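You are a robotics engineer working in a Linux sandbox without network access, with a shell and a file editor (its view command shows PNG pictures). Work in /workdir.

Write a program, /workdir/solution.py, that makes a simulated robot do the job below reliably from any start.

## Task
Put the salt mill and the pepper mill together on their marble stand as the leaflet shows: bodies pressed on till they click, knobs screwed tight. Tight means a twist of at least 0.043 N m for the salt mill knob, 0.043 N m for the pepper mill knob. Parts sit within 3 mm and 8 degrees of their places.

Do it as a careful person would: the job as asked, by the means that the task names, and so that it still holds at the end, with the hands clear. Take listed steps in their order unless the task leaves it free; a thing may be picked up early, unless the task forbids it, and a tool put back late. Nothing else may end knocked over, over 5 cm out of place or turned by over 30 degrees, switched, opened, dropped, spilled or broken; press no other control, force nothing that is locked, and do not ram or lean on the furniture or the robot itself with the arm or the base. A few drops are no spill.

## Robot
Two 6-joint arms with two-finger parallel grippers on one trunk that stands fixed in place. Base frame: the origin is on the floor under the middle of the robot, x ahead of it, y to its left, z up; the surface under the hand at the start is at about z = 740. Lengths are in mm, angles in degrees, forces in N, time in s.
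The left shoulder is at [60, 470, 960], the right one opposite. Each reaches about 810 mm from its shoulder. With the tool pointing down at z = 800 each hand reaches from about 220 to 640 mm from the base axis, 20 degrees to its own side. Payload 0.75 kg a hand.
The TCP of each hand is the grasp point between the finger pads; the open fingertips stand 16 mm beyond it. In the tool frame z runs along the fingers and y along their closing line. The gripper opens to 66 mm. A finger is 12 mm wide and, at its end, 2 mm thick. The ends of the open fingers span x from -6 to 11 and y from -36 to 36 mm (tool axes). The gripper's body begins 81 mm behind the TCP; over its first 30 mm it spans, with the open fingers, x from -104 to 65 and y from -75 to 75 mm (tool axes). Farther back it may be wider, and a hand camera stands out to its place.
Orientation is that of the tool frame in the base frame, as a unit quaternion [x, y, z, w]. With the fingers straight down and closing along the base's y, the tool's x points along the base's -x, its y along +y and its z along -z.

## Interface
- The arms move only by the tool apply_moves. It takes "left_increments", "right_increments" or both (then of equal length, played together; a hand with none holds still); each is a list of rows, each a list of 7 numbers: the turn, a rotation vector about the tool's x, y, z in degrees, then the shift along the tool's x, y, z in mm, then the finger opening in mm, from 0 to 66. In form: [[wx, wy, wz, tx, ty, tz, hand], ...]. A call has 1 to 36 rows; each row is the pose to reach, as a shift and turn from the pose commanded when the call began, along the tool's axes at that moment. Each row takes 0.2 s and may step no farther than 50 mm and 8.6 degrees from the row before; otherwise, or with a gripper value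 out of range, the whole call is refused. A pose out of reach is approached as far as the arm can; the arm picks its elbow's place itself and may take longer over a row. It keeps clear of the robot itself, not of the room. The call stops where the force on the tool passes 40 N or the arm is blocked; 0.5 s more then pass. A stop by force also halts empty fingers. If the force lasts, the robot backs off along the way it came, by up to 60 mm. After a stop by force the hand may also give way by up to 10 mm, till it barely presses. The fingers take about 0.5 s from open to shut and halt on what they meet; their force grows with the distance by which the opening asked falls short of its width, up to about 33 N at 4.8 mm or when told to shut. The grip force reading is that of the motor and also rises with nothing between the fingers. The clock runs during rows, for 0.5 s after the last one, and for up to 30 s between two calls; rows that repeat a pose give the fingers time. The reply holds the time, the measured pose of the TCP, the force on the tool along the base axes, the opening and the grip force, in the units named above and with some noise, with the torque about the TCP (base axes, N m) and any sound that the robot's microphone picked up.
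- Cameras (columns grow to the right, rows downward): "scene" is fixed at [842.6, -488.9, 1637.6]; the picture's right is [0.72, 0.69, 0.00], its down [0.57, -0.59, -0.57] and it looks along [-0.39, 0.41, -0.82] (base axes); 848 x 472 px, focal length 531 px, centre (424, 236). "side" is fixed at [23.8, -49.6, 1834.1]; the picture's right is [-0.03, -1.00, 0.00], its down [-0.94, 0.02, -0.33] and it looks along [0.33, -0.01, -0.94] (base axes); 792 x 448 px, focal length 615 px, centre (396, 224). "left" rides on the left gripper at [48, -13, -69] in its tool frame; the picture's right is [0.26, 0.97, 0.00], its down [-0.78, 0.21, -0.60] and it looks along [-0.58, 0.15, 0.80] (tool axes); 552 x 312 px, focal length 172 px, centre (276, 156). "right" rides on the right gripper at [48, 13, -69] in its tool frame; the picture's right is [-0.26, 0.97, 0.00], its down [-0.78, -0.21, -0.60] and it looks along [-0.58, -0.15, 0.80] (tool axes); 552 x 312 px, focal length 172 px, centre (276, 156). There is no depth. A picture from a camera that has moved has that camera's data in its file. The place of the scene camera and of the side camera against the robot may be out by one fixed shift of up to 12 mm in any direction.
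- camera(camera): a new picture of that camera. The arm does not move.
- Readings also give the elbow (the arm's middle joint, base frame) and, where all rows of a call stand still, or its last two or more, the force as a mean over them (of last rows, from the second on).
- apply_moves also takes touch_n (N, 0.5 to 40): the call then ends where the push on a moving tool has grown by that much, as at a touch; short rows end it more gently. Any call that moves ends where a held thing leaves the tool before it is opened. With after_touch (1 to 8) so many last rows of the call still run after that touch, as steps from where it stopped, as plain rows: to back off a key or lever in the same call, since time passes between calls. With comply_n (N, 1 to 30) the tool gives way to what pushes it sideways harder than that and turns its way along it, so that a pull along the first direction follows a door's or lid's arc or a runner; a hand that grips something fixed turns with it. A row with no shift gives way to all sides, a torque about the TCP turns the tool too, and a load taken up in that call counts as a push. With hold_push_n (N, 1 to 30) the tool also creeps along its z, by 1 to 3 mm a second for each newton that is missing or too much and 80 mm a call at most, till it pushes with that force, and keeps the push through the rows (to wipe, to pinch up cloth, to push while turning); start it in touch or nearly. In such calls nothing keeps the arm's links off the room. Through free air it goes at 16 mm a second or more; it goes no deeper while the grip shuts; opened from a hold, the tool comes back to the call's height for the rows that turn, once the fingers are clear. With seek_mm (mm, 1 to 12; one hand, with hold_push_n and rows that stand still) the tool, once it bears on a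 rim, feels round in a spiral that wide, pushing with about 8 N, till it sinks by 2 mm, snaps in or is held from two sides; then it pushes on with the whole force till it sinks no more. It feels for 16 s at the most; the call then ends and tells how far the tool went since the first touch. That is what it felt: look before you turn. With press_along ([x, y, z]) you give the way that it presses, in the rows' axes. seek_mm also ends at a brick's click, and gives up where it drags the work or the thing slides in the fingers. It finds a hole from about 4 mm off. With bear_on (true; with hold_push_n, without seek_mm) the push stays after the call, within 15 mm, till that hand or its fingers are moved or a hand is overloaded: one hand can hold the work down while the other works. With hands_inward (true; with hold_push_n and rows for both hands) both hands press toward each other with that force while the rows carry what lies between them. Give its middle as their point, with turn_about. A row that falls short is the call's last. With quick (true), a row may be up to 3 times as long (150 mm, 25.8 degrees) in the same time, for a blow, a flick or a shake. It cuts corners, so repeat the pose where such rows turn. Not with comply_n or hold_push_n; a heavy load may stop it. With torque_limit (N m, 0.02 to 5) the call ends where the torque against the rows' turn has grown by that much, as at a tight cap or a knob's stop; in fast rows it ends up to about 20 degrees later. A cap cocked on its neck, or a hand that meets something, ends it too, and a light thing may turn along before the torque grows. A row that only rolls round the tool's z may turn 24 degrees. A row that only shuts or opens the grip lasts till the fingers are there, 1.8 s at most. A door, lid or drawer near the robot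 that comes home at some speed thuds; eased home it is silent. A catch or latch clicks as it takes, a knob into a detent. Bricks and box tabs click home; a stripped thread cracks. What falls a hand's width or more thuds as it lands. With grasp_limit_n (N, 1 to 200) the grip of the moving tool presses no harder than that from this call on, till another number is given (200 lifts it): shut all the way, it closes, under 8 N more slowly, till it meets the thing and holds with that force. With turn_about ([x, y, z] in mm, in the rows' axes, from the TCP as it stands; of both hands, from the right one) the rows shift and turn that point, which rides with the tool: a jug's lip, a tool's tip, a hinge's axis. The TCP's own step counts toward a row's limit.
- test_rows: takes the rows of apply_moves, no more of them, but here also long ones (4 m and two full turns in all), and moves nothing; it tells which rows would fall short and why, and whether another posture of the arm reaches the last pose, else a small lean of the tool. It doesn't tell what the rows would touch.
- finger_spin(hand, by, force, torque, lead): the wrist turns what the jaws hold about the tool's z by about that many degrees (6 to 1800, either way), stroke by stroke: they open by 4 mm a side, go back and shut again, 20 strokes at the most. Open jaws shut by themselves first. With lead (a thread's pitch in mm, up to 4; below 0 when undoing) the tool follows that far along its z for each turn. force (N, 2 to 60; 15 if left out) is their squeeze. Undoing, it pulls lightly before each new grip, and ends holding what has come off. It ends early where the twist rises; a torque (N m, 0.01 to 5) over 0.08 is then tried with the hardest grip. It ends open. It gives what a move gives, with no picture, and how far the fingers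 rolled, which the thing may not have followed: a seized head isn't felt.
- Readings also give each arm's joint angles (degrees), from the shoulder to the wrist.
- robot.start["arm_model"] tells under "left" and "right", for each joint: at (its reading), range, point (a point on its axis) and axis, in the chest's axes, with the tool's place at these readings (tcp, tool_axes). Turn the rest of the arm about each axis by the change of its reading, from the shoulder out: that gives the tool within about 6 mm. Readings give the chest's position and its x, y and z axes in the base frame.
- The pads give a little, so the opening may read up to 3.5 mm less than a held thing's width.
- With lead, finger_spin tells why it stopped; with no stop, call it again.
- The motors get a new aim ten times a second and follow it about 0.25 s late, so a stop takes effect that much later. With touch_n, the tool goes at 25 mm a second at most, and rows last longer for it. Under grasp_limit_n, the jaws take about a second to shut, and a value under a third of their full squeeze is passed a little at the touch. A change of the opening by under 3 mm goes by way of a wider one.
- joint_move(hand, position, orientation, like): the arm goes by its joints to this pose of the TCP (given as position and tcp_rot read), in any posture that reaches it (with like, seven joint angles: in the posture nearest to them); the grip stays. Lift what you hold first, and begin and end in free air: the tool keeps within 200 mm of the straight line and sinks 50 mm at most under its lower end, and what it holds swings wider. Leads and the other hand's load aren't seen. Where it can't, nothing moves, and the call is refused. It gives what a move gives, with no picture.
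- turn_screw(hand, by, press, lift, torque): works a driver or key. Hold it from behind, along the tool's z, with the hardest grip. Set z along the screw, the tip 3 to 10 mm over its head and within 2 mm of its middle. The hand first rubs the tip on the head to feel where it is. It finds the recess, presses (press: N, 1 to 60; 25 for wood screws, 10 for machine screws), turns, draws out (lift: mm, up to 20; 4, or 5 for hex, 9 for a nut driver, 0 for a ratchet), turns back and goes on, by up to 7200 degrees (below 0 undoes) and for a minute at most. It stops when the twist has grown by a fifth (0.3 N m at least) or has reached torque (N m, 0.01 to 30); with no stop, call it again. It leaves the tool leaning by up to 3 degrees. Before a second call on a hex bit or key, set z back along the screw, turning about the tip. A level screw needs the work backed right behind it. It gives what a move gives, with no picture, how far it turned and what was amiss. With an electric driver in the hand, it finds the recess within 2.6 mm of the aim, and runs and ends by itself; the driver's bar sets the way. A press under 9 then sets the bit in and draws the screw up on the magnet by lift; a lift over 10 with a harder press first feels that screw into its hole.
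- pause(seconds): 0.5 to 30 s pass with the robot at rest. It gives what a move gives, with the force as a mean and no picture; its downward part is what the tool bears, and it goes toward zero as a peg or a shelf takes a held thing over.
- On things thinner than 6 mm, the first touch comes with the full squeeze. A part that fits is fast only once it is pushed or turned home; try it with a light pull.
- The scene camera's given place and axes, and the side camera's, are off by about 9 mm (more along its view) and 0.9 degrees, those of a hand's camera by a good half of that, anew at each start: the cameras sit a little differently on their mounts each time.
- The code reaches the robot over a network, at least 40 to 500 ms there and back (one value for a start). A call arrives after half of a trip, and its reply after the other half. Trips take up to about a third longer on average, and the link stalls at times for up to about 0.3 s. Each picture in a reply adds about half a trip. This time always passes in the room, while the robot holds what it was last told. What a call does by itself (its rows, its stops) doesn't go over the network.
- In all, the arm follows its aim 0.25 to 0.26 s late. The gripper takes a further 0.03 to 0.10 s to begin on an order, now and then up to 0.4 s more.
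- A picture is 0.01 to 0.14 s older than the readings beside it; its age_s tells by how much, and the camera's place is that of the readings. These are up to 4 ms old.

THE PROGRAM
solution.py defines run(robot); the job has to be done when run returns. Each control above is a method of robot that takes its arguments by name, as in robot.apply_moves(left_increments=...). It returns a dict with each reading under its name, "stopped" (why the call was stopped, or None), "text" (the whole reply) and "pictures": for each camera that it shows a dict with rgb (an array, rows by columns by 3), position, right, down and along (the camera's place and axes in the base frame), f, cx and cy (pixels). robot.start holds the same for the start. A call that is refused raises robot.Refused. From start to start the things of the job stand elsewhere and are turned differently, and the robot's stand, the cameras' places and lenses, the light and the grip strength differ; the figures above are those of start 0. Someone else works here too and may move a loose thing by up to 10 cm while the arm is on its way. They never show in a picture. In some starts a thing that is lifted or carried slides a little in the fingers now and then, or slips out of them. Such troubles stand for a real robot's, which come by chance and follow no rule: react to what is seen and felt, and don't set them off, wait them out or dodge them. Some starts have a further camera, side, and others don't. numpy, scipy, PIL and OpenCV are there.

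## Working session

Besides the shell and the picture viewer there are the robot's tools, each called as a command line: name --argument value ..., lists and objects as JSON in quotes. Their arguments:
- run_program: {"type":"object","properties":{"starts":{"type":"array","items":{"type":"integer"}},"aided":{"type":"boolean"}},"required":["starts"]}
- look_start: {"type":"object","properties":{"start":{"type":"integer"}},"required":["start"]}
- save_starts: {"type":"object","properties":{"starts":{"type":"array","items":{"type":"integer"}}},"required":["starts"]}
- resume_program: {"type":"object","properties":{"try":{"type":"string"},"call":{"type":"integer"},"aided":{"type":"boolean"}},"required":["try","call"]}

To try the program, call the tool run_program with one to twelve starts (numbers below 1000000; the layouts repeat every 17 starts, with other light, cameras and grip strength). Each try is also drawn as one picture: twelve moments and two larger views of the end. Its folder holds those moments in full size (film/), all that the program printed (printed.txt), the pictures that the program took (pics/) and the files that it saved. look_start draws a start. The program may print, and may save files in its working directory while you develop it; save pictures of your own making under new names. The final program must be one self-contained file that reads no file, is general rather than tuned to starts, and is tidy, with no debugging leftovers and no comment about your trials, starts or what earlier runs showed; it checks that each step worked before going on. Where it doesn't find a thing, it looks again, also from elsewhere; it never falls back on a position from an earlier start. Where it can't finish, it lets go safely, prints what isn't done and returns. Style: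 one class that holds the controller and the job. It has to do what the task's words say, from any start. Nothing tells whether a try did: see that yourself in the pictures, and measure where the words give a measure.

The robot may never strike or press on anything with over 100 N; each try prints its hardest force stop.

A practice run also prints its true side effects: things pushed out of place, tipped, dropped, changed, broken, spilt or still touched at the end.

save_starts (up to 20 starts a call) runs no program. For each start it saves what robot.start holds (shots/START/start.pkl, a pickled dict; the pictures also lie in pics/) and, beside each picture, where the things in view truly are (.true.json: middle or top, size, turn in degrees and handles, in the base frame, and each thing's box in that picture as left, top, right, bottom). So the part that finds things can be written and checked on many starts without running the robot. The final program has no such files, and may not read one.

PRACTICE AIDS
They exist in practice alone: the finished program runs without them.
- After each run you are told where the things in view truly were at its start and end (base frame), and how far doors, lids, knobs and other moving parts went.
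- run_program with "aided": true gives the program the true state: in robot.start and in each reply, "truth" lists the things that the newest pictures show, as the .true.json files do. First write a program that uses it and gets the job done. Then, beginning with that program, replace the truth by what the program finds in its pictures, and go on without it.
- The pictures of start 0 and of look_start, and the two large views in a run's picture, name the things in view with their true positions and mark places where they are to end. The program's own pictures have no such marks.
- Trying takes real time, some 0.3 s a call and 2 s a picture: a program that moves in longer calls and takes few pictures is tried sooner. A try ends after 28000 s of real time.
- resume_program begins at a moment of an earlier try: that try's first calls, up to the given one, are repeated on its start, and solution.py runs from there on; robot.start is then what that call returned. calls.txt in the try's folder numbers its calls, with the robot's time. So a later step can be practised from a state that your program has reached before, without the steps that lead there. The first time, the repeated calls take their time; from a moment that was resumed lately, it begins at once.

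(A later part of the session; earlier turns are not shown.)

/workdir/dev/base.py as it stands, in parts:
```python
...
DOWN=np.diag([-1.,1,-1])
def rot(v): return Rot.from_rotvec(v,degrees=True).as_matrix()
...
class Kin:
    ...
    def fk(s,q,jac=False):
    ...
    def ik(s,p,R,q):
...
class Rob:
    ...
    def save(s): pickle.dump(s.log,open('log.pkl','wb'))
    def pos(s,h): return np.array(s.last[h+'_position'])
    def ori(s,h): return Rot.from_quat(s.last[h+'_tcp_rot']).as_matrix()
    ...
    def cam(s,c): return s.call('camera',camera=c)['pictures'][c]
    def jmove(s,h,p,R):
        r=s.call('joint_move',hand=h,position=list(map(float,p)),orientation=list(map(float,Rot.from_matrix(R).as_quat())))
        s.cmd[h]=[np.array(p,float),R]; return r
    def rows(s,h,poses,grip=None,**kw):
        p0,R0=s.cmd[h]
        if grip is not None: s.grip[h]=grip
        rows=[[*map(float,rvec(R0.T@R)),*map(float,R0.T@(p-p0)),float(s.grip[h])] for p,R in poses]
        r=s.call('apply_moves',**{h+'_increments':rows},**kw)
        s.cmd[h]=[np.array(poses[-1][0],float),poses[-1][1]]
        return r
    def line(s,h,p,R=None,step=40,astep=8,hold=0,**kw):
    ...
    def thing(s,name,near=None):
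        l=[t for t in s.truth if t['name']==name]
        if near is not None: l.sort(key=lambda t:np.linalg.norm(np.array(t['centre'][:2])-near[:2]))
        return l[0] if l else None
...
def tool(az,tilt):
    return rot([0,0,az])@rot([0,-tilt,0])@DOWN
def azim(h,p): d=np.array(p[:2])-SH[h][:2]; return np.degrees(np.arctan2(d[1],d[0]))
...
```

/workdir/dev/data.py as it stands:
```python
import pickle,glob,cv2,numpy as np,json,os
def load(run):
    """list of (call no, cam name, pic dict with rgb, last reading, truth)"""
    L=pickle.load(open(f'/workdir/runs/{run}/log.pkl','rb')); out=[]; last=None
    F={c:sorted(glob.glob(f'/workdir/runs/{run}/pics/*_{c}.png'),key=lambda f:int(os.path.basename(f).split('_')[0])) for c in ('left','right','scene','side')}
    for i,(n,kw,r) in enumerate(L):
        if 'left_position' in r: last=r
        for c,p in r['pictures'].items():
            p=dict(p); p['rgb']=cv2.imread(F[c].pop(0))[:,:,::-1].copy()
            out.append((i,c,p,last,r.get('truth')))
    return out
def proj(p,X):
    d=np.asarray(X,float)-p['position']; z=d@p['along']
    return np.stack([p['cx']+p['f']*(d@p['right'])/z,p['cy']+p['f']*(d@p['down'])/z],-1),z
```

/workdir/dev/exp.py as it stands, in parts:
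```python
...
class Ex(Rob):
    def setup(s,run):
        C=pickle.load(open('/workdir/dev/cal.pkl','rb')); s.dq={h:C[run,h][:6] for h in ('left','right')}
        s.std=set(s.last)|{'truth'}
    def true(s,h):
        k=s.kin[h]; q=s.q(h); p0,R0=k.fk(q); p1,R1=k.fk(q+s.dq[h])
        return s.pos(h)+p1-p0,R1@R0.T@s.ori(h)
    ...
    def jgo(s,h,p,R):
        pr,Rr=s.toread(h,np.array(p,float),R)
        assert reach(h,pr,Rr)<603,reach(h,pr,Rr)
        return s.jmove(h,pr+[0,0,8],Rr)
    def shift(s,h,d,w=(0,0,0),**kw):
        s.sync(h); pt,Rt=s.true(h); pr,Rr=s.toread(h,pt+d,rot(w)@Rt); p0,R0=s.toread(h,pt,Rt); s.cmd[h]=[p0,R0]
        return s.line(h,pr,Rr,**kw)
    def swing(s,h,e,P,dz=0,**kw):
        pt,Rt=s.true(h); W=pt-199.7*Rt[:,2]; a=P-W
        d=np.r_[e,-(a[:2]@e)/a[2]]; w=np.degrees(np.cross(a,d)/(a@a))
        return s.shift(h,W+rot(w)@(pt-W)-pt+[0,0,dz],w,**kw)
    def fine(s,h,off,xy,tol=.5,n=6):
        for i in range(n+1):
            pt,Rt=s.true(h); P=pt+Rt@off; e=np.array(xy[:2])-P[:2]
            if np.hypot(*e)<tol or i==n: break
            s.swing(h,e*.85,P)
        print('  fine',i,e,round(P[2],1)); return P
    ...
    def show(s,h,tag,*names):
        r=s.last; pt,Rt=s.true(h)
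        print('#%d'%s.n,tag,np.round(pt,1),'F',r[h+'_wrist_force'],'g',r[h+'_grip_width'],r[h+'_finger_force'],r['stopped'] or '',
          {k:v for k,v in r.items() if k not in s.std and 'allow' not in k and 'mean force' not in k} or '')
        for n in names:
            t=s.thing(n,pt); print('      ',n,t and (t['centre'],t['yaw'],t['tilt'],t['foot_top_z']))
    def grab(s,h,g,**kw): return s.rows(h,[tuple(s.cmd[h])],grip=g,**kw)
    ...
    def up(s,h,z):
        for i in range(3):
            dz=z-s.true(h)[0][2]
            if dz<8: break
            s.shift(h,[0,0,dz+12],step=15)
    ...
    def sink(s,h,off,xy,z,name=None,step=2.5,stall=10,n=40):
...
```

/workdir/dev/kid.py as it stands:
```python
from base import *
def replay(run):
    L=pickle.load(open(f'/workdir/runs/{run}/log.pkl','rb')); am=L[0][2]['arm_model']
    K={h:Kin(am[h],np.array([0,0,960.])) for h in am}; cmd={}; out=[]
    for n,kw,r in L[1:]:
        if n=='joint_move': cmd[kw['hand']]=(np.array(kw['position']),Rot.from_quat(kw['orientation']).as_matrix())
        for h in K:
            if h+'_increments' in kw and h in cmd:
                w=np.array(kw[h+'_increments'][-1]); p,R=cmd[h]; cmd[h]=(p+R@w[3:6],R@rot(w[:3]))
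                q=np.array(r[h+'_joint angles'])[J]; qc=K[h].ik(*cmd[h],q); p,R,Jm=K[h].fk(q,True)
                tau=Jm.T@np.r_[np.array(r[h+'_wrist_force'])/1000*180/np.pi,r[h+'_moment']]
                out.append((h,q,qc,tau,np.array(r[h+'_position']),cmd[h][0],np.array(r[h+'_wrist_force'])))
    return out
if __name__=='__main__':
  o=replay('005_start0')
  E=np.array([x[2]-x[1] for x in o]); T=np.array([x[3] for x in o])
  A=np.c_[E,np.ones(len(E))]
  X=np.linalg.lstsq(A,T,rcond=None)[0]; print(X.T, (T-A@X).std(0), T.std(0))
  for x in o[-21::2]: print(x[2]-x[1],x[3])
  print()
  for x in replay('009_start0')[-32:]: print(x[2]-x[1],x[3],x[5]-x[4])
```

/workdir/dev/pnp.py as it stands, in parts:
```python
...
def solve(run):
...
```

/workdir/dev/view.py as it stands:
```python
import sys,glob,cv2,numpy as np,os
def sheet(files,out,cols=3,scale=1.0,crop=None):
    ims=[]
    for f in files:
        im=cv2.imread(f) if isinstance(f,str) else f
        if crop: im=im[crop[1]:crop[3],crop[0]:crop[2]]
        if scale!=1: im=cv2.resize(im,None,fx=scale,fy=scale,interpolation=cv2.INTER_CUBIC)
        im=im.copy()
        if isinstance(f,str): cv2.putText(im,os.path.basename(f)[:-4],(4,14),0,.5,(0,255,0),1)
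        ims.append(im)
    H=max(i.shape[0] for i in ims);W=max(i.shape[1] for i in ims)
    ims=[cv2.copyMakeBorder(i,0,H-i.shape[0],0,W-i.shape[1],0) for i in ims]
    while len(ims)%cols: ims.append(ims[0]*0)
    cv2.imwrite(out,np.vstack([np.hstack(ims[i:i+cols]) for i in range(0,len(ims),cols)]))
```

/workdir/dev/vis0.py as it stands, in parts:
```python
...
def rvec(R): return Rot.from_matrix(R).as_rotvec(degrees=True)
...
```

run_program --starts '[0]' --aided true

```text
start 0: the program ran to its end; ended at 78 s after 82 calls; force stops 0; side effects: none; picture: runs/012_start0/film.png
truly, at the start (base frame, mm): marble mill stand middle [482.0, -81.0, 751.0], turned 13.0 degrees; salt mill foot middle [362.0, 270.0, 761.0], turned 146.0 degrees; salt mill shaft middle [536.0, 223.0, 831.0], turned -90.0 degrees; salt burr ring middle [330.0, 41.0, 749.0], turned 53.0 degrees; mill spring middle [417.0, 208.0, 763.0], turned -153.0 degrees; mill bush middle [499.0, 65.0, 748.0], turned -45.0 degrees; salt mill top middle [410.0, 405.0, 757.0], turned -112.0 degrees; pepper mill foot middle [325.0, -133.0, 749.0], turned -13.0 degrees; pepper mill shaft middle [536.0, -313.0, 831.0], turned -90.0 degrees; pepper burr ring middle [357.0, -275.0, 761.0], turned 36.0 degrees; mill spring middle [533.0, -465.0, 751.0], turned -47.0 degrees; mill bush middle [451.0, -399.0, 760.0], turned 152.0 degrees; pepper mill top middle [561.0, -228.0, 769.0], turned -18.0 degrees; salt mill body middle [575.0, 394.0, 790.0], turned -20.0 degrees; salt mill knob middle [474.0, 193.0, 762.0], turned 158.0 degrees; pepper mill body middle [456.0, -493.0, 790.0], turned -56.0 degrees
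truly, at the end (base frame, mm): marble mill stand middle [482.0, -81.0, 751.0], turned 13.0 degrees; salt mill foot middle [362.0, 270.0, 761.0], turned 146.0 degrees; salt mill shaft middle [536.0, 223.0, 831.0], turned -90.0 degrees; salt burr ring middle [330.0, 41.0, 749.0], turned 53.0 degrees; mill spring middle [417.0, 208.0, 763.0], turned -153.0 degrees; mill bush middle [499.0, 65.0, 748.0], turned -45.0 degrees; salt mill top middle [410.0, 405.0, 757.0], turned -112.0 degrees; pepper mill foot middle [531.0, -64.0, 767.0], turned -23.0 degrees; pepper mill shaft middle [487.0, -125.0, 766.0], turned 119.0 degrees; pepper burr ring middle [355.0, -275.0, 761.0], turned 35.0 degrees; mill spring middle [533.0, -465.0, 751.0], turned -47.0 degrees; mill bush middle [448.0, -400.0, 760.0], turned 152.0 degrees; pepper mill top middle [559.0, -230.0, 769.0], turned -19.0 degrees; salt mill body middle [575.0, 394.0, 790.0], turned -20.0 degrees; salt mill knob middle [474.0, 193.0, 762.0], turned 158.0 degrees; pepper mill body middle [456.0, -493.0, 790.0], turned -56.0 degrees
 2, [828.0, 848.0])
  fine 1 [0.37 0.28] 784.5
  fine 6 [-0.29 -1.73] 765.2
#30 over [527.5 -59.3 784.9] F [2.9, 2.9, 1.3] g 53.1 22.2  
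       pepper mill foot ([530.0, -60.0, 774.0], -23.0, 1, [765.0, 783.0])
   sink [ -0.2   2.2 765. ] lag 2.4 [-2.7, -1.8, 1.9] ([530.0, -60.0, 774.0], 1) 
   sink [  0.2  -0.8 764.2] lag 4.1 [-1.7, -2.9, 3.1] ([530.0, -63.0, 773.0], 1) 
   sink [ -0.7  -1.4 762.9] lag 5.2 [-12.7, -11.0, 3.6] ([530.0, -63.0, 772.0], 2) 
   sink [ -0.6  -1.3 762.8] lag 7.6 [-14.4, -12.4, 5.7] ([530.0, -63.0, 772.0], 2) 
   sink [ -0.2  -0.6 763. ] lag 10.3 [-13.1, -11.9, 9.5] ([530.0, -63.0, 772.0], 2) 
#36 open [527.7 -60.9 779.6] F [-0.6, -0.2, 3.3] g 66.1 0.1  
       pepper mill foot ([532.0, -64.0, 767.0], -24.0, 0, [758.0, 776.0])
#38 up [523.7 -64.5 869.3] F [1.3, -0.1, -7.1] g 66.1 0.1  
       pepper mill foot ([532.0, -64.0, 767.0], -24.0, 0, [758.0, 776.0])
       marble mill stand ([482.0, -81.0, 751.0], 13.0, 0, [740.0, 763.0])
  fine 0 [-0.33  0.82] 884.9
  fine 1 [0.17 0.32] 860.9
#50 grab [ 535.1 -313.   860.2] F [2.2, 0.1, 4.4] g 5.0 33.7  
       pepper mill shaft ([536.0, -314.0, 831.0], -69.0, 0, [754.0, 909.0])
#51 lift [ 530.5 -314.1  913.4] F [1.3, 1.2, -7.7] g 5.0 32.9  
       pepper mill shaft ([531.0, -314.0, 884.0], -72.0, 1, [807.0, 962.0])
#52 over [525.7 -62.7 944.3] F [-15.8, -13.4, -3.3] g 5.0 32.5  
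       pepper mill shaft ([529.0, -64.0, 915.0], -49.0, 2, [837.0, 993.0])
  fine 3 [0.19 0.22] 795.7
  fine 3 [-0.3  -0.56] 780.3
#62 over [526.7 -59.9 887. ] F [-2.7, -1.9, -7.1] g 5.0 32.3  
       pepper mill shaft ([530.0, -61.0, 858.0], -49.0, 3, [780.0, 936.0])
  fine 6 [ 0.68 -0.95] 768.0
#71 over [525.2 -60.4 874.4] F [15.6, 13.4, -0.6] g 5.0 32.9  
       pepper mill shaft ([528.0, -61.0, 845.0], -49.0, 4, [767.0, 924.0])
   sink [  0.    1.2 767.9] lag 2.4 [14.1, 12.1, 2.4] ([529.0, -61.0, 845.0], 4) 
   sink [ -0.3   0.4 767.9] lag 5.0 [-1.1, -0.9, -1.4] ([528.0, -61.0, 845.0], 4) 
   sink [ -0.6   0.2 767.9] lag 7.5 [8.9, 8.0, 2.7] ([528.0, -61.0, 845.0], 4) 
   sink [ -0.6   0.2 767.8] lag 9.9 [2.9, 3.1, 3.4] ([528.0, -61.0, 845.0], 4) 
   sink [ -0.6   0.2 767.8] lag 12.4 [4.4, 5.0, 4.9] ([528.0, -61.0, 845.0], 4) 
#79 open [524.7 -62.1 873.6] F [-1.8, -1.5, 3.5] g 30.1 0.1  
       pepper mill shaft ([487.0, -125.0, 766.0], 119.0, 108, [727.0, 805.0])
#81 up [523.4 -65.3 973.4] F [1.5, 0.7, -7.0] g 30.1 0.0  
       pepper mill shaft ([487.0, -125.0, 766.0], 119.0, 108, [727.0, 805.0])
calls 82
```

```bash
cd /workdir/dev; cat > tr.py <<'EOF'
from kid import *
o=replay(sys.argv[1]); a,b=int(sys.argv[2]),int(sys.argv[3]); pq=None
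for i,(h,q,qc,tau,p,pc,F) in enumerate(o):
    if a<=i<b and pq is not None: print(i,'dcmd',qc-pq[1],'dq',q-pq[0],'err',q-qc,'dp',p-pq[2],'q',q[3:5])
    pq=(q,qc,p)
EOF
python3 tr.py 012_start0 17 34;  python3 tr.py 012_start0 50 68
```

```text
17 dcmd [ 0.    0.69  0.2  -0.36 -0.33  0.26] dq [ 0.   0.8  0.2  0.  -0.2  0.1] err [-0.01  0.44  0.29  0.05 -0.01  0.07] dp [-2.2 -1.3 -9.4] q [ 2.4 41.9]
18 dcmd [ 0.    0.   -0.   -0.52 -0.12  0.36] dq [ 0.   0.1  0.1 -0.5  0.   0.2] err [-0.01  0.54  0.39  0.07  0.11 -0.09] dp [ 0.9 -1.  -0.6] q [ 1.9 41.9]
19 dcmd [ 0.    0.93  0.16 -0.14 -1.29  0.11] dq [ 0.   0.9  0.  -0.1 -0.9  0. ] err [-0.01  0.51  0.24  0.11  0.5  -0.2 ] dp [ 0.4  0.1 -8.5] q [ 1.8 41. ]
20 dcmd [-0.    0.69  0.06 -0.11 -0.86  0.08] dq [ 0.   0.9  0.   0.  -0.6  0. ] err [-0.01  0.72  0.18  0.22  0.76 -0.28] dp [-0.8 -0.5 -9.6] q [ 1.8 40.4]
21 dcmd [ 0.   -0.    0.   -0.18 -0.37  0.13] dq [ 0.   0.1  0.  -0.7 -1.1  0.8] err [-0.01  0.82  0.18 -0.31  0.02  0.39] dp [3.7 0.9 0.8] q [ 1.1 39.3]
22 dcmd [-0.    0.   -0.    0.45  0.55 -0.32] dq [ 0.   0.   0.   1.   0.5 -1.2] err [-0.01  0.82  0.18  0.25 -0.02 -0.49] dp [-2.5  0.7 -0.5] q [ 2.1 39.8]
23 dcmd [ 0.    0.   -0.   -0.35  0.14  0.26] dq [ 0.   0.   0.4 -0.7 -0.2  0.9] err [-0.01  0.82  0.58 -0.1  -0.37  0.16] dp [-0.4 -2.7 -2.7] q [ 1.4 39.6]
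24 dcmd [-0.   -0.    0.    0.29 -0.36 -0.21] dq [0.  0.  0.  0.  0.2 0. ] err [-0.01  0.82  0.58 -0.39  0.2   0.37] dp [-0.5 -0.3 -0.3] q [ 1.4 39.8]
25 dcmd [-0.   -0.    0.    0.27 -0.51 -0.21] dq [ 0.   0.   0.   0.  -0.4  0. ] err [-0.01  0.82  0.58 -0.66  0.31  0.58] dp [1.  0.8 0.5] q [ 1.4 39.4]
26 dcmd [-0.   -0.    0.    0.28 -0.17 -0.21] dq [ 0.   0.   0.   0.8 -0.6 -0.4] err [-0.01  0.82  0.58 -0.14 -0.11  0.39] dp [0.4 2.5 0.6] q [ 2.2 38.8]
27 dcmd [ 0.    0.23 -0.   -0.3   0.27  0.14] dq [ 0.   0.   0.   0.4  0.  -0.9] err [-0.01  0.59  0.58  0.56 -0.38 -0.66] dp [-0.4  0.4 -0.1] q [ 2.6 38.8]
28 dcmd [-0.    0.23  0.   -0.46  0.25  0.22] dq [ 0.   0.   0.  -0.9  0.5  1. ] err [-0.01  0.36  0.58  0.12 -0.14  0.12] dp [ 0.3 -2.7 -0.9] q [ 1.7 39.3]
29 dcmd [-0.    0.23 -0.    0.21 -0.07 -0.1 ] dq [ 0.   0.2 -0.2  0.   0.4  0.1] err [-0.01  0.33  0.38 -0.09  0.34  0.32] dp [-0.8 -0.5 -1.4] q [ 1.7 39.7]
30 dcmd [-0.    0.23 -0.01  0.17 -0.28 -0.08] dq [ 0.   0.1 -0.1  0.   0.   0. ] err [-0.01  0.2   0.29 -0.26  0.62  0.4 ] dp [ 0.1  0.1 -0.1] q [ 1.7 39.7]
31 dcmd [ 0.    0.24 -0.01  0.17 -0.25 -0.08] dq [ 0.   0.1 -0.2  0.   0.   0. ] err [-0.01  0.06  0.1  -0.42  0.87  0.48] dp [0.4 0.7 0.2] q [ 1.7 39.7]
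32 dcmd [-0. -0.  0.  0. -0. -0.] dq [ 0.   0.3  0.  -0.1 -0.4  0.1] err [-0.01  0.36  0.1  -0.52  0.47  0.58] dp [ 0.5  0.5 -3.1] q [ 1.6 39.3]
33 dcmd [-0.04 -7.98 -3.38  0.03 11.36 -0.07] dq [ 0.  -5.7 -3.   0.3 10.8 -0.5] err [ 0.03  2.64  0.49 -0.26 -0.1   0.15] dp [-4.2 -2.1 66.3] q [ 1.9 50.1]
50 dcmd [ 0.   -0.    0.   -0.15 -0.16  0.06] dq [ 0.   0.2  0.  -0.5 -0.2  0.1] err [-0.    0.51  0.39 -0.16  0.25 -0.03] dp [ 1.2 -0.7 -2. ] q [ 2.4 56.8]
51 dcmd [-0.   -0.    0.    0.23 -0.07 -0.09] dq [ 0.   0.1  0.   0.4  0.  -0.1] err [-0.    0.61  0.39  0.01  0.32 -0.03] dp [-0.4  0.6 -0.9] q [ 2.8 56.8]
52 dcmd [ 0.26 -1.95  4.02 -0.67 -3.66  0.48] dq [ 0.2 -0.4  4.5 -0.5 -4.2  0.3] err [-0.06  2.16  0.87  0.19 -0.22 -0.21] dp [ -4.5  -3.2 -19.6] q [ 2.3 52.6]
53 dcmd [ 0.   -0.    0.   -0.04 -0.94  0.01] dq [ 0.1 -0.2  0.3 -0.4 -0.6  0.3] err [ 0.04  1.96  1.16 -0.18  0.12  0.08] dp [0.6 0.6 1. ] q [ 1.9 52. ]
54 dcmd [-0.   -0.    0.    0.1  -0.64 -0.06] dq [ 0.   0.   0.   0.1 -1.   0. ] err [ 0.04  1.96  1.16 -0.18 -0.24  0.14] dp [2.2 2.6 1.9] q [ 2. 51.]
55 dcmd [ 0.    0.   -0.   -0.08  0.25  0.04] dq [ 0.   0.  -0.2  0.   0.5  0. ] err [ 0.04  1.96  0.96 -0.1   0.01  0.1 ] dp [-0.2 -0.5  1.2] q [ 2.  51.5]
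56 dcmd [ 0.    0.38  0.56 -0.09 -0.91  0.05] dq [ 0.   0.  -0.1  0.1 -0.4  0. ] err [0.04 1.57 0.3  0.09 0.52 0.05] dp [0.7 1.1 0.7] q [ 2.1 51.1]
57 dcmd [-0.    0.44  0.6  -0.22 -0.66  0.12] dq [ 0.   0.   0.4 -0.3 -0.9  0. ] err [ 0.04  1.14  0.11  0.01  0.28 -0.07] dp [ 1.6  0.2 -1.1] q [ 1.8 50.2]
58 dcmd [ 0.06 -0.68  2.46 -0.05 -1.79  0.09] dq [ 0.   0.   2.2 -0.1 -1.7  0. ] err [-0.02  1.81 -0.16 -0.04  0.36 -0.16] dp [ -3.5  -3.4 -12.2] q [ 1.7 48.5]
59 dcmd [-0.   -0.    0.    0.12 -0.21 -0.07] dq [0. 0. 0. 0. 0. 0.] err [-0.02  1.81 -0.16 -0.16  0.57 -0.1 ] dp [0.  0.1 0. ] q [ 1.7 48.5]
60 dcmd [-0.   -0.    0.    0.14 -0.21 -0.08] dq [ 0.   0.   0.1  0.  -0.4  0. ] err [-0.02  1.81 -0.06 -0.3   0.37 -0.02] dp [0.7 0.4 0.1] q [ 1.7 48.1]
61 dcmd [-0.   -0.    0.    0.15  0.01 -0.08] dq [0. 0. 0. 0. 0. 0.] err [-0.02  1.81 -0.06 -0.44  0.37  0.06] dp [-0.1  0.   0. ] q [ 1.7 48.1]
62 dcmd [-0.   -0.    0.    0.13 -0.   -0.07] dq [ 0.   0.   0.1  0.6 -0.1 -0.2] err [-0.02  1.81  0.04  0.02  0.27 -0.07] dp [-0.4  0.7  0.1] q [ 2.3 48. ]
63 dcmd [ 0.    0.   -0.   -0.22  0.06  0.12] dq [-0.1 -0.1  0.   0.   0.   0. ] err [-0.12  1.71  0.04  0.24  0.21 -0.19] dp [-0.1 -0.1  0. ] q [ 2.3 48. ]
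64 dcmd [ 0.    0.   -0.   -0.22  0.04  0.12] dq [ 0.2  0.   0.1 -0.3 -0.1  0.2] err [ 0.08  1.71  0.14  0.16  0.06 -0.11] dp [-0.3  0.2 -0.1] q [ 2.  47.9]
65 dcmd [-0.    0.23 -0.   -0.18  0.02  0.06] dq [ 0.  -0.1  0.3 -0.1 -0.4  0. ] err [ 0.08  1.38  0.45  0.25 -0.35 -0.17] dp [ 0.3  0.  -0.1] q [ 1.9 47.5]
66 dcmd [-0.    0.23  0.   -0.13  0.11  0.04] dq [ 0.1  0.   0.  -0.4  0.2  0.3] err [ 0.18  1.15  0.44 -0.02 -0.27  0.1 ] dp [-0.7 -0.1  0. ] q [ 1.5 47.7]
67 dcmd [ 0.    0.23  0.   -0.08  0.    0.03] dq [0. 0. 0. 0. 0. 0.] err [ 0.18  0.93  0.44  0.06 -0.27  0.07] dp [-0.1 -0.1  0. ] q [ 1.5 47.7]
```

```bash
cd /workdir; cat > solution.py <<'EOF'
import sys; sys.path.insert(0,'/workdir/dev')
from base import *
def run(robot):
    b=Rob(robot); h='right'; k=b.kin[h]; rng=np.random.default_rng(0)
    b.jmove('left',[200,600,1080],DOWN); res={}
    for name,p in (('low',np.array([400,-120,830.])),('high',np.array([480,-80,940.]))):
      R=tool(azim(h,p),25)
      b.jmove(h,p+[0,0,40],R); b.line(h,p,R,step=10); q0=k.ik(p,R,b.q(h))
      V={'plain':(np.zeros(6),[0]),'wrist2':(np.array([0,0,0,2,-2,0.]),[1,1,0,0]),'wrist2slow':(np.array([0,0,0,2,-2,0.]),[1,1,.66,.33,0,0]),
         'all':(np.array([.7,-3,-2,2,2,0.]),[1,1,1,.5,0,0]),'allslow':(np.array([.7,-3,-2,2,2,0.]),[1,1,1,.8,.6,.45,.3,.15,0,0]),'noshoulder':(np.array([.7,0,-2,2,2,0.]),[1,1,1,.5,0,0])}
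      for v,(d,prof) in V.items():
        E=[];Q=[]
        for i in range(14):
            o=np.r_[rng.uniform(-2,2,2),0]
            if v.startswith('wrist'):
                _,_,Jm=k.fk(q0,True); q=q0.copy(); q[[3,4]]+=np.linalg.solve(Jm[:2][:,[3,4]],o[:2])
            else: q=k.ik(p+o,R,q0)
            b.rows(h,[k.fk(q+d*a) for a in prof])
            E.append(rot([0,0,-azim(h,p)])@(b.pos(h)-k.fk(q)[0])); Q.append(k.ik(b.pos(h),b.ori(h),q)-q)
        E=np.array(E)[2:];Q=np.array(Q)[2:]
        print(name,v,'mean',E.mean(0),'sd',E.std(0),'qsd',Q.std(0),'qm',Q.mean(0))
EOF
```

```text
(no output)
```

run_program --starts '[0]'

```text
start 0: the program ran to its end; ended at 294 s after 173 calls; force stops 0; side effects: none; picture: runs/013_start0/film.png
truly, at the start (base frame, mm): marble mill stand middle [482.0, -81.0, 751.0], turned 13.0 degrees; salt mill foot middle [362.0, 270.0, 761.0], turned 146.0 degrees; salt mill shaft middle [536.0, 223.0, 831.0], turned -90.0 degrees; salt burr ring middle [330.0, 41.0, 749.0], turned 53.0 degrees; mill spring middle [417.0, 208.0, 763.0], turned -153.0 degrees; mill bush middle [499.0, 65.0, 748.0], turned -45.0 degrees; salt mill top middle [410.0, 405.0, 757.0], turned -112.0 degrees; pepper mill foot middle [325.0, -133.0, 749.0], turned -13.0 degrees; pepper mill shaft middle [536.0, -313.0, 831.0], turned -90.0 degrees; pepper burr ring middle [357.0, -275.0, 761.0], turned 36.0 degrees; mill spring middle [533.0, -465.0, 751.0], turned -47.0 degrees; mill bush middle [451.0, -399.0, 760.0], turned 152.0 degrees; pepper mill top middle [561.0, -228.0, 769.0], turned -18.0 degrees; salt mill body middle [575.0, 394.0, 790.0], turned -20.0 degrees; salt mill knob middle [474.0, 193.0, 762.0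], turned 158.0 degrees; pepper mill body middle [456.0, -493.0, 790.0], turned -56.0 degrees
truly, at the end (base frame, mm): marble mill stand middle [482.0, -81.0, 751.0], turned 13.0 degrees; salt mill foot middle [362.0, 270.0, 761.0], turned 146.0 degrees; salt mill shaft middle [536.0, 223.0, 831.0], turned -90.0 degrees; salt burr ring middle [330.0, 41.0, 749.0], turned 53.0 degrees; mill spring middle [417.0, 208.0, 763.0], turned -153.0 degrees; mill bush middle [499.0, 65.0, 748.0], turned -45.0 degrees; salt mill top middle [410.0, 405.0, 757.0], turned -112.0 degrees; pepper mill foot middle [325.0, -133.0, 749.0], turned -13.0 degrees; pepper mill shaft middle [536.0, -313.0, 831.0], turned -90.0 degrees; pepper burr ring middle [357.0, -275.0, 761.0], turned 36.0 degrees; mill spring middle [533.0, -465.0, 751.0], turned -47.0 degrees; mill bush middle [451.0, -399.0, 760.0], turned 152.0 degrees; pepper mill top middle [561.0, -228.0, 769.0], turned -18.0 degrees; salt mill body middle [575.0, 394.0, 790.0], turned -20.0 degrees; salt mill knob middle [474.0, 193.0, 762.0], turned 158.0 degrees; pepper mill body middle [456.0, -493.0, 790.0], turned -56.0 degrees
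low plain mean [-4.76 -0.46 -7.08] sd [1.4  0.7  0.33] qsd [0.1  0.19 0.33 0.15 0.13 0.22] qm [ 0.01  0.53  0.41 -0.38  0.24  0.47]
low wrist2 mean [-3.78  0.17 -7.38] sd [0.67 0.9  0.41] qsd [0.1  0.02 0.04 0.35 0.2  0.45] qm [-0.    0.65  0.35  0.13 -0.02  0.02]
low wrist2slow mean [-3.63 -0.29 -7.75] sd [0.73 0.49 0.39] qsd [0.04 0.03 0.05 0.22 0.22 0.3 ] qm [-0.05  0.7   0.4   0.08 -0.2   0.03]
low all mean [-1.57  1.27 -3.2 ] sd [1.21 0.78 1.1 ] qsd [0.14 0.2  0.35 0.29 0.35 0.29] qm [ 0.13  0.29  0.14  0.11 -0.02 -0.04]
low allslow mean [-0.95  0.92 -2.97] sd [0.64 0.88 0.54] qsd [0.13 0.09 0.15 0.23 0.21 0.35] qm [ 0.07  0.35 -0.03  0.23  0.12 -0.07]
low noshoulder mean [-1.84  1.04 -5.62] sd [0.92 0.94 1.21] qsd [0.13 0.11 0.22 0.42 0.21 0.46] qm [ 0.1   0.67 -0.08  0.12  0.27 -0.02]
high plain mean [-2.97 -0.3  -9.42] sd [1.42 1.11 0.45] qsd [0.12 0.28 0.48 0.09 0.2  0.15] qm [-0.07  0.54  0.62  0.14 -0.02 -0.06]
high wrist2 mean [ -2.08   0.36 -10.78] sd [0.73 0.91 0.38] qsd [0.1  0.03 0.08 0.13 0.25 0.18] qm [-0.01  0.77  0.52  0.16 -0.19  0.05]
high wrist2slow mean [ -2.16   0.42 -11.32] sd [0.68 0.53 0.66] qsd [0.03 0.04 0.15 0.21 0.22 0.23] qm [ 0.02  0.87  0.42  0.07 -0.03  0.05]
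high all mean [-0.88  1.36 -5.46] sd [1.28 1.13 0.93] qsd [0.15 0.27 0.53 0.18 0.4  0.23] qm [ 0.13  0.44  0.17  0.03 -0.02  0.07]
high allslow mean [-1.24  0.36 -5.15] sd [0.69 0.81 0.77] qsd [0.09 0.19 0.33 0.16 0.29 0.15] qm [ 0.02  0.36  0.24  0.07  0.   -0.04]
high noshoulder mean [-0.76  0.81 -8.65] sd [0.61 0.82 1.86] qsd [0.11 0.13 0.21 0.14 0.2  0.23] qm [ 0.04  0.89 -0.09  0.14  0.25 -0.04]
```

```bash
cd /workdir/dev; cat >> exp.py <<'EOF'
    def place(s,h,off,xy,z,R,tol=.6):
        """bring point off to (xy,z) from above, keeping orientation R"""
        for i in range(14):
            pt,Rt=s.true(h); P=pt+Rt@off; e=np.array(xy[:2])-P[:2]; dz=z-P[2]; w=rvec(R@Rt.T)
            if dz>-1.5: break
            dz=dz*.6 if dz<-10 else dz*.9
            if dz<-4 and (np.hypot(*e)>2 or np.linalg.norm(w)>.8): s.shift(h,P+rot(w)@(pt-P)-pt+np.r_[e,dz],w,step=8)
            else: s.swing(h,e*.7,P,dz,step=4)
        P=s.fine(h,off,xy,tol); print('  w',rvec(R@s.true(h)[1].T)); return P
    def fetch(s,h,N,dz,TL,op=66,force=25,near=None,high=1010,az=None):
        t=s.thing(N,near); c=np.array(t['centre']); R=tool(azim(h,c) if az is None else az,TL); s.grip[h]=op
        s.jgo(h,[c[0],c[1],high],R); s.grab(h,op)
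        s.place(h,np.zeros(3),c,c[2]+dz,R,.8); s.grab(h,0,grasp_limit_n=force); s.show(h,'grab',N)
        s.R0=s.true(h)[1]; s.ax=s.R0.T@[0,0,1.]; s.az0=azim(h,c) if az is None else az
    def carry(s,h,N,H,xy,z,zsafe,az=None):
        pt,Rt=s.true(h); off=Rt.T@(np.array(s.thing(N,pt)['centre'])-pt)-s.ax*H/2
        s.up(h,zsafe-(Rt@off)[2]); R=rot([0,0,(azim(h,xy) if az is None else az)-s.az0])@s.R0
        s.jgo(h,np.r_[xy[:2],zsafe]-R@off,R); offs=[]
        for zz in (z+25,z+8,z):
            pt,Rt=s.true(h); offs.append(Rt.T@(np.array(s.thing(N,pt)['centre'])-pt)-s.ax*H/2); off=np.mean(offs,0)
            s.place(h,off,xy,zz,R,3 if zz>z else .6)
        s.show(h,'over',N); s.R=R; return off
EOF
cd ..; cat > solution.py <<'EOF'
import sys; sys.path.insert(0,'/workdir/dev')
from exp import *
def run(robot):
    b=Ex(robot); b.setup('007_start0'); h='right'
    seat=np.array([531.5,-63.7,758]);S='marble mill stand'
    b.jmove('left',[400,100,960],tool(-55,35))
    N='pepper mill foot'
    b.fetch(h,N,12,25); off=b.carry(h,N,18,seat,765,830)
    b.sink(h,off,seat,750,N)
    b.grab(h,66); b.show(h,'open',N)
    b.up(h,860); b.show(h,'up',N,S); b.cam(h)
    foot=np.array(b.thing(N)['centre'])
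    N='pepper mill shaft'
    b.fetch(h,N,30,25,30,200); off=b.carry(h,N,155,foot,772,830); b.cam(h)
    b.sink(h,off,foot,750,N,stall=14); b.cam(h); b.cam('left')
    b.show(h,'in',N,'pepper mill foot')
    b.grab(h,30); b.show(h,'open',N); b.up(h,960); b.show(h,'up',N); b.cam(h)
    print('calls',b.n)
    b.save()
EOF
```

```text
(no output)
```

run_program --starts '[0]' --aided true

```text
start 0: the program ran to its end; ended at 77 s after 65 calls; force stops 0; side effects: none; picture: runs/014_start0/film.png
truly, at the start (base frame, mm): marble mill stand middle [482.0, -81.0, 751.0], turned 13.0 degrees; salt mill foot middle [362.0, 270.0, 761.0], turned 146.0 degrees; salt mill shaft middle [536.0, 223.0, 831.0], turned -90.0 degrees; salt burr ring middle [330.0, 41.0, 749.0], turned 53.0 degrees; mill spring middle [417.0, 208.0, 763.0], turned -153.0 degrees; mill bush middle [499.0, 65.0, 748.0], turned -45.0 degrees; salt mill top middle [410.0, 405.0, 757.0], turned -112.0 degrees; pepper mill foot middle [325.0, -133.0, 749.0], turned -13.0 degrees; pepper mill shaft middle [536.0, -313.0, 831.0], turned -90.0 degrees; pepper burr ring middle [357.0, -275.0, 761.0], turned 36.0 degrees; mill spring middle [533.0, -465.0, 751.0], turned -47.0 degrees; mill bush middle [451.0, -399.0, 760.0], turned 152.0 degrees; pepper mill top middle [561.0, -228.0, 769.0], turned -18.0 degrees; salt mill body middle [575.0, 394.0, 790.0], turned -20.0 degrees; salt mill knob middle [474.0, 193.0, 762.0], turned 158.0 degrees; pepper mill body middle [456.0, -493.0, 790.0], turned -56.0 degrees
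truly, at the end (base frame, mm): marble mill stand middle [482.0, -81.0, 751.0], turned 12.0 degrees; salt mill foot middle [362.0, 270.0, 761.0], turned 146.0 degrees; salt mill shaft middle [536.0, 223.0, 831.0], turned -90.0 degrees; salt burr ring middle [330.0, 41.0, 749.0], turned 53.0 degrees; mill spring middle [417.0, 208.0, 763.0], turned -153.0 degrees; mill bush middle [499.0, 65.0, 748.0], turned -45.0 degrees; salt mill top middle [410.0, 405.0, 757.0], turned -112.0 degrees; pepper mill foot middle [532.0, -65.0, 767.0], turned -24.0 degrees; pepper mill shaft middle [493.0, -122.0, 765.0], turned 103.0 degrees; pepper burr ring middle [356.0, -275.0, 761.0], turned 35.0 degrees; mill spring middle [533.0, -465.0, 751.0], turned -47.0 degrees; mill bush middle [450.0, -399.0, 760.0], turned 152.0 degrees; pepper mill top middle [560.0, -229.0, 769.0], turned -18.0 degrees; salt mill body middle [575.0, 394.0, 790.0], turned -20.0 degrees; salt mill knob middle [474.0, 193.0, 762.0], turned 158.0 degrees; pepper mill body middle [456.0, -493.0, 790.0], turned -56.0 degrees
4.0, 770.0], 0) 
   sink [ -0.7  -0.5 760.7] lag 4.7 [-5.1, -3.8, 6.3] ([531.0, -64.0, 770.0], 0) 
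   sink [  0.5   0.1 760.8] lag 7.4 [-3.0, -2.4, 7.8] ([532.0, -64.0, 770.0], 0) 
   sink [  0.6   0.2 760.7] lag 9.8 [-10.0, -8.4, 8.2] ([532.0, -64.0, 770.0], 0) 
   sink [  0.6   0.2 760.6] lag 12.2 [-7.2, -6.5, 10.4] ([532.0, -64.0, 770.0], 0) 
#30 open [529.  -60.9 783.1] F [-1.7, -1.1, 0.1] g 66.1 0.1  
       pepper mill foot ([532.0, -63.0, 767.0], -24.0, 0, [758.0, 776.0])
#32 up [522.6 -67.6 872.9] F [2.1, 0.6, -7.0] g 66.1 0.0  
       pepper mill foot ([532.0, -63.0, 767.0], -24.0, 0, [758.0, 776.0])
       marble mill stand ([482.0, -81.0, 751.0], 12.0, 0, [740.0, 763.0])
  fine 0 [ 0.06 -0.44] 861.2
  w [-0.    0.21  0.34]
#41 grab [ 535.7 -312.4  860.3] F [-2.0, 0.1, 5.0] g 5.0 32.9  
       pepper mill shaft ([536.0, -313.0, 831.0], -70.0, 0, [754.0, 909.0])
  fine 0 [1.23 0.01] 797.5
  w [-0.12 -0.35  0.28]
  fine 0 [-0.18 -0.25] 781.3
  w [-0.18  0.15 -0.05]
  fine 0 [ 0.11 -0.02] 772.5
  w [-0.21  0.13  0.  ]
#50 over [528.3 -62.1 879.5] F [2.5, 1.9, 4.1] g 5.0 33.3  
       pepper mill shaft ([532.0, -63.0, 850.0], -50.0, 4, [772.0, 929.0])
   sink [  0.3  -0.1 770.2] lag 0.2 [2.0, 1.3, 3.8] ([532.0, -63.0, 848.0], 4) 
   sink [ -0.5  -0.6 767.5] lag 0.0 [-13.4, -10.2, 2.7] ([531.0, -63.0, 845.0], 4) 
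   sink [  0.   -0.3 767.4] lag 2.4 [-12.9, -10.4, 4.9] ([531.0, -63.0, 845.0], 4) 
   sink [  0.2  -0.1 767.4] lag 4.9 [-12.7, -11.1, 7.1] ([532.0, -63.0, 845.0], 4) 
   sink [  0.7   0.7 767.3] lag 7.3 [-13.1, -10.5, 7.5] ([532.0, -62.0, 845.0], 3) 
   sink [  1.1   0.8 767.4] lag 9.8 [-11.3, -10.7, 8.1] ([532.0, -62.0, 845.0], 3) 
   sink [  1.9   1.4 767.3] lag 12.2 [-8.5, -6.8, 10.1] ([533.0, -62.0, 845.0], 3) 
   sink [  1.7   1.3 767.1] lag 14.6 [-7.8, -7.1, 12.0] ([533.0, -62.0, 845.0], 3) 
#61 in [530.1 -60.9 874.1] F [-7.8, -7.1, 12.0] g 5.0 33.1  
       pepper mill shaft ([533.0, -62.0, 845.0], -50.0, 3, [767.0, 923.0])
       pepper mill foot ([532.0, -63.0, 767.0], -24.0, 0, [758.0, 776.0])
#62 open [530.1 -60.8 874.5] F [-2.0, -1.9, -1.0] g 30.1 0.1  {'right hand out of reach, approached as far as the arm can': "row 1 (row 1: the arm can't take that pose from this posture; short by 0.0 mm and 3.0 degrees)"}
       pepper mill shaft ([488.0, -118.0, 768.0], -32.0, 105, [733.0, 802.0])
#64 up [522.7 -67.  972.3] F [1.2, 1.4, -5.8] g 30.1 0.1  
       pepper mill shaft ([493.0, -122.0, 765.0], 103.0, 106, [730.0, 801.0])
calls 65
```

```bash
cd /workdir; python3 -c "
import sys; sys.path.insert(0,'dev')
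from view import *
f=sorted(glob.glob('runs/014_start0/pics/0[1-9]*.png'))
sheet(f[:4],'v/a.png',cols=2,scale=1.7)"; cat dev/pnp.py; cat dev/ba.py
```

```text
from vis0 import *
import vis0
from data import load
from view import sheet
import pickle,sys
S={k:solid(p) for k,p in PROF.items()}
SEAT=(50,10)
def things(T,S=S):
    out=[]
    for t in T:
        k=t['name'].split()[-1]; c=np.array(t['centre'])
        if k=='stand':
            R=rot([0,0,t['yaw']])
            for sg in(-1,1): out.append(NS(s=S['seat'],R=R,p=np.r_[c[:2],758]+R@[sg*SEAT[0],SEAT[1],0],name='seat',kind='seat',sg=sg))
        elif t['tilt']==0: out.append(NS(s=S[k],R=np.eye(3),p=np.r_[c[:2],t['foot_top_z'][0]],name=t['name'],kind=k))
    return out
def fmask(run,cam,D):
    ims=np.array([p['rgb'].mean(2) for i,c,p,l,T in D if c==cam])
    m=(np.percentile(ims,85,axis=0)<np.percentile(ims,85)*.45).astype(np.uint8)
    m=cv2.morphologyEx(m,cv2.MORPH_OPEN,np.ones((3,3),np.uint8))
    return cv2.dilate(m,np.ones((7,7),np.uint8))>0
def refine(v,th,ws=(6,4,3,2,2,1.5,1.5),prior=(15,5)):
    t0,R0=v.t.copy(),v.R.copy()
    for w in ws:
        e=edges(v,th)
        if e is None: return None
        off,wt=search(v,e,w); g=grad(v,e)
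        J=-np.c_[g,np.cross(e.X-v.t,g)*np.pi/180]
        x=np.zeros(6); Pi=np.diag([prior[0]**-2.]*3+[prior[1]**-2.]*3); x0=np.r_[v.t-t0,rvec(v.R@R0.T)]
        for it in range(4):
            W=wt/(1+((off-J@x)/(w*.4))**2)**2
            H=J.T@(J*W[:,None])+Pi; x=np.linalg.solve(H,J.T@(W*off)-Pi@x0)
        v.t=v.t+x[:3]; v.R=rot(x[3:])@v.R
    v.cov=np.linalg.inv(H); 
    ui=np.round(e.u).astype(int); vis=~v.mask[ui[:,1],ui[:,0]]
    v.q=(wt*(np.abs(off-J@x)<.8))[vis].mean() if vis.any() else 0; v.n=vis.sum()
    return e
def coarse(v,th,tcp,rng,n=6000):
    e=edges(v,th,4)
    if e is None: return []
    c2=cv2.GaussianBlur(v.c2,(0,0),1.5); o=np.c_[e.n[:,0]**2-e.n[:,1]**2,2*e.n[:,0]*e.n[:,1]].astype(np.float32)
    w=rng.normal(size=(n,3))*2; dt=rng.normal(size=(n,3))*6
    Rs=Rot.from_rotvec(w,degrees=True).as_matrix()@v.R; ts=v.t+dt
    d=np.einsum('nij,njk->nik',(e.X[None]-ts[:,None]).astype(np.float32),Rs.astype(np.float32))
    u=v.c+v.f*d[...,:2]/np.maximum(d[...,2:],1)
    sc=(sample(c2,u)*o).sum((1,2))
    return [(ts[i],Rs[i]) for i in np.argsort(-sc)[:5]]
def solve(run):
    D=load(run); rng=np.random.default_rng(0); out=[]
    M={c:fmask(run,c,D) for c in('left','right')}
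    for i,c,p,l,T in D:
        if c not in M: continue
        v=prep(p); v.mask=M[c]; planes(v); th=things(T); t0,R0=v.t,v.R; best=None
        for t,R in coarse(v,th,None,rng):
            v.t,v.R=t,R; e=refine(v,th)
            if e is not None and (best is None or v.q*v.n>best[0]): best=(v.q*v.n,v.t,v.R,v.q,v.cov)
        if best is None: continue
        out.append(dict(run=run,i=i,cam=c,t0=t0,R0=R0,t=best[1],R=best[2],q=best[3],n=best[0],cov=best[4],last=l))
    return out
if __name__=='__main__':
    np.set_printoptions(precision=1,suppress=True,linewidth=200)
    for run in sys.argv[1:]:
        o=solve(run); pickle.dump(o,open(f'/workdir/runs/{run}/pnp.pkl','wb'))
        for r in o[::2]: print(r['i'],r['cam'],f"{r['q']:.2f} {r['n']:.0f}",r['t']-r['t0'],rvec(r['R']@r['R0'].T),np.sqrt(np.diag(r['cov'])))
from pnp import *
import scipy.sparse as sp, scipy.sparse.linalg as spl
np.set_printoptions(precision=2,suppress=True,linewidth=200)
PR={k:np.array(v,float) for k,v in PROF.items()}
PR['seat']=np.array([(27.7,2),(30.5,2),(30.5,5),(27.7,5)])
PR['bush']=np.array([(4.3,0),(13.5,0),(13.5,8),(19,8),(19,15),(18,16),(4.3,16)])
PR['knob']=np.array([(0,0),(7,0),(8.3,1.5),(8.3,15),(5.5,19),(0,19)])
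PR['foot']=np.array([(0,0),(27,0),(27,12),(20.5,12),(20.5,18),(17.5,18),(17.5,12),(3.3,12),(3.3,3),(0,3)])
PR['ring']=np.array([(12.5,0),(17,0),(17,18),(12.5,18)])
P0={k:v.copy() for k,v in PR.items()}
views=[];objs={}
for run in ['007_start0','007_start3','007_start10','007_start11']:
    DD=load(run); D={(i,c):(p,T) for i,c,p,l,T in DD}; M={c:fmask(run,c,DD) for c in('left','right')}
    for r in pickle.load(open(f'/workdir/runs/{run}/pnp.pkl','rb')):
        if r['q']<.55 or r['n']<100: continue
        p,T=D[r['i'],r['cam']]; v=prep(p); v.mask=M[r['cam']]; planes(v); del v.c2; v.t,v.R=r['t'],r['R']; v.r=r; v.th=[]
        for t in things(T):
            key=(run,t.name,tuple(np.round(t.p)))
            if key not in objs: t.p0=t.p.copy(); t.id=len(objs); objs[key]=t
            v.th.append(objs[key])
        views.append(v)
print(len(views),len(objs))
o0=6*len(views); p0=o0+2*len(objs); idx={}
n=p0
for k,v in PR.items(): idx[k]=n; n+=2*len(v)
g0=n; n+=4
G=np.zeros(4)
for it,w in enumerate([2.5,2,2,1.5,1.5,1.5,1.5,1.5]):
    SS={k:solid(v) for k,v in PR.items()}
    for t in objs.values(): t.s=SS[t.kind]
    H=np.zeros((n,n));b=np.zeros(n);tot=0;cnt=0
    for vi,v in enumerate(views):
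        th=[t for t in v.th if np.linalg.norm(t.p-v.t)<450]
        e=edges(v,th,2.5)
        if e is None: continue
        off,wt=search(v,e,w); g=grad(v,e); W=wt/(1+(off/(w*.35))**2)**2
        rows=[];cols=[];vals=[];N=len(off);ar=np.arange(N)
        def add(c,val): rows.append(ar);cols.append(np.broadcast_to(c,N));vals.append(val)
        Jc=-np.c_[g,np.cross(e.X-v.t,g)*np.pi/180]
        for j in range(6): add(6*vi+j,Jc[:,j])
        ids=np.array([t.id for t in th])[e.k]
        for j in range(2): add(o0+2*ids+j,g[:,j])
        rad=e.X-np.array([t.p for t in th])[e.k]; rad[:,2]=0; rad/=np.linalg.norm(rad,axis=1)[:,None]
        gr=(g*rad).sum(1); base=np.array([idx[t.kind] for t in th])[e.k]; m=np.array([len(t.s.v) for t in th])[e.k]
        i0=e.I.astype(int); fr=e.I-i0; i1=(i0+1)%m
        for ii,ff in((i0,1-fr),(i1,fr)): add(base+2*ii,gr*ff); add(base+2*ii+1,g[:,2]*ff)
        du=e.u-v.c; 
        add(g0,(du*e.n).sum(1)/100); add(g0+1,e.n[:,0]); add(g0+2,e.n[:,1]); add(g0+3,(du*e.n).sum(1)*(du**2).sum(1)/172.5**2/100)
        J=sp.csr_matrix((np.concatenate(vals),(np.concatenate(rows),np.concatenate(cols))),shape=(N,n))
        A=(J.T@sp.diags(W)@J).tocoo(); H[A.row,A.col]+=A.data; b+=J.T@(W*off); tot+=(W*off**2).sum();cnt+=W.sum()
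    pr=np.zeros(n);x0=np.zeros(n); pr[:o0]=.02
    for t in objs.values(): pr[o0+2*t.id:o0+2*t.id+2]=1 if t.kind!='seat' else .05; x0[o0+2*t.id:o0+2*t.id+2]=(t.p-t.p0)[:2]
    for k,v in PR.items(): pr[idx[k]:idx[k]+v.size]=np.where(np.c_[v[:,0]==0,v[:,0]<0],1e6,2).ravel(); x0[idx[k]:idx[k]+v.size]=(v-P0[k]).ravel()
    pr[g0:]=1e8
    x=np.linalg.solve(H+np.diag(pr),b-pr*x0)
    pr2=pr.copy();pr2[g0:]=1; print(it,np.sqrt(tot/cnt),cnt,'f%,cx,cy,k%',np.linalg.solve(H+np.diag(pr2),b-pr*x0)[g0:])
    for vi,v in enumerate(views): v.t=v.t+x[6*vi:6*vi+3]; v.R=rot(x[6*vi+3:6*vi+6])@v.R; v.r['t'],v.r['R']=v.t,v.R; v.r['cov']=np.linalg.inv(H[6*vi:6*vi+6,6*vi:6*vi+6]+np.eye(6)*.01)
    for t in objs.values(): t.p=t.p+np.r_[x[o0+2*t.id:o0+2*t.id+2],0]
    for k,v in PR.items(): v+=x[idx[k]:idx[k]+v.size].reshape(-1,2)
for k,v in PR.items(): print(k,[tuple(map(float,a)) for a in np.round(v,1)])
ss=[t for t in objs.values() if t.kind=='seat']
for a,c in zip(ss[::2],ss[1::2]): print('seat',(a.p-a.p0)@a.R,(c.p-c.p0)@a.R,np.linalg.norm(a.p-c.p))
pickle.dump([v.r for v in views],open('ba.pkl','wb'))
```

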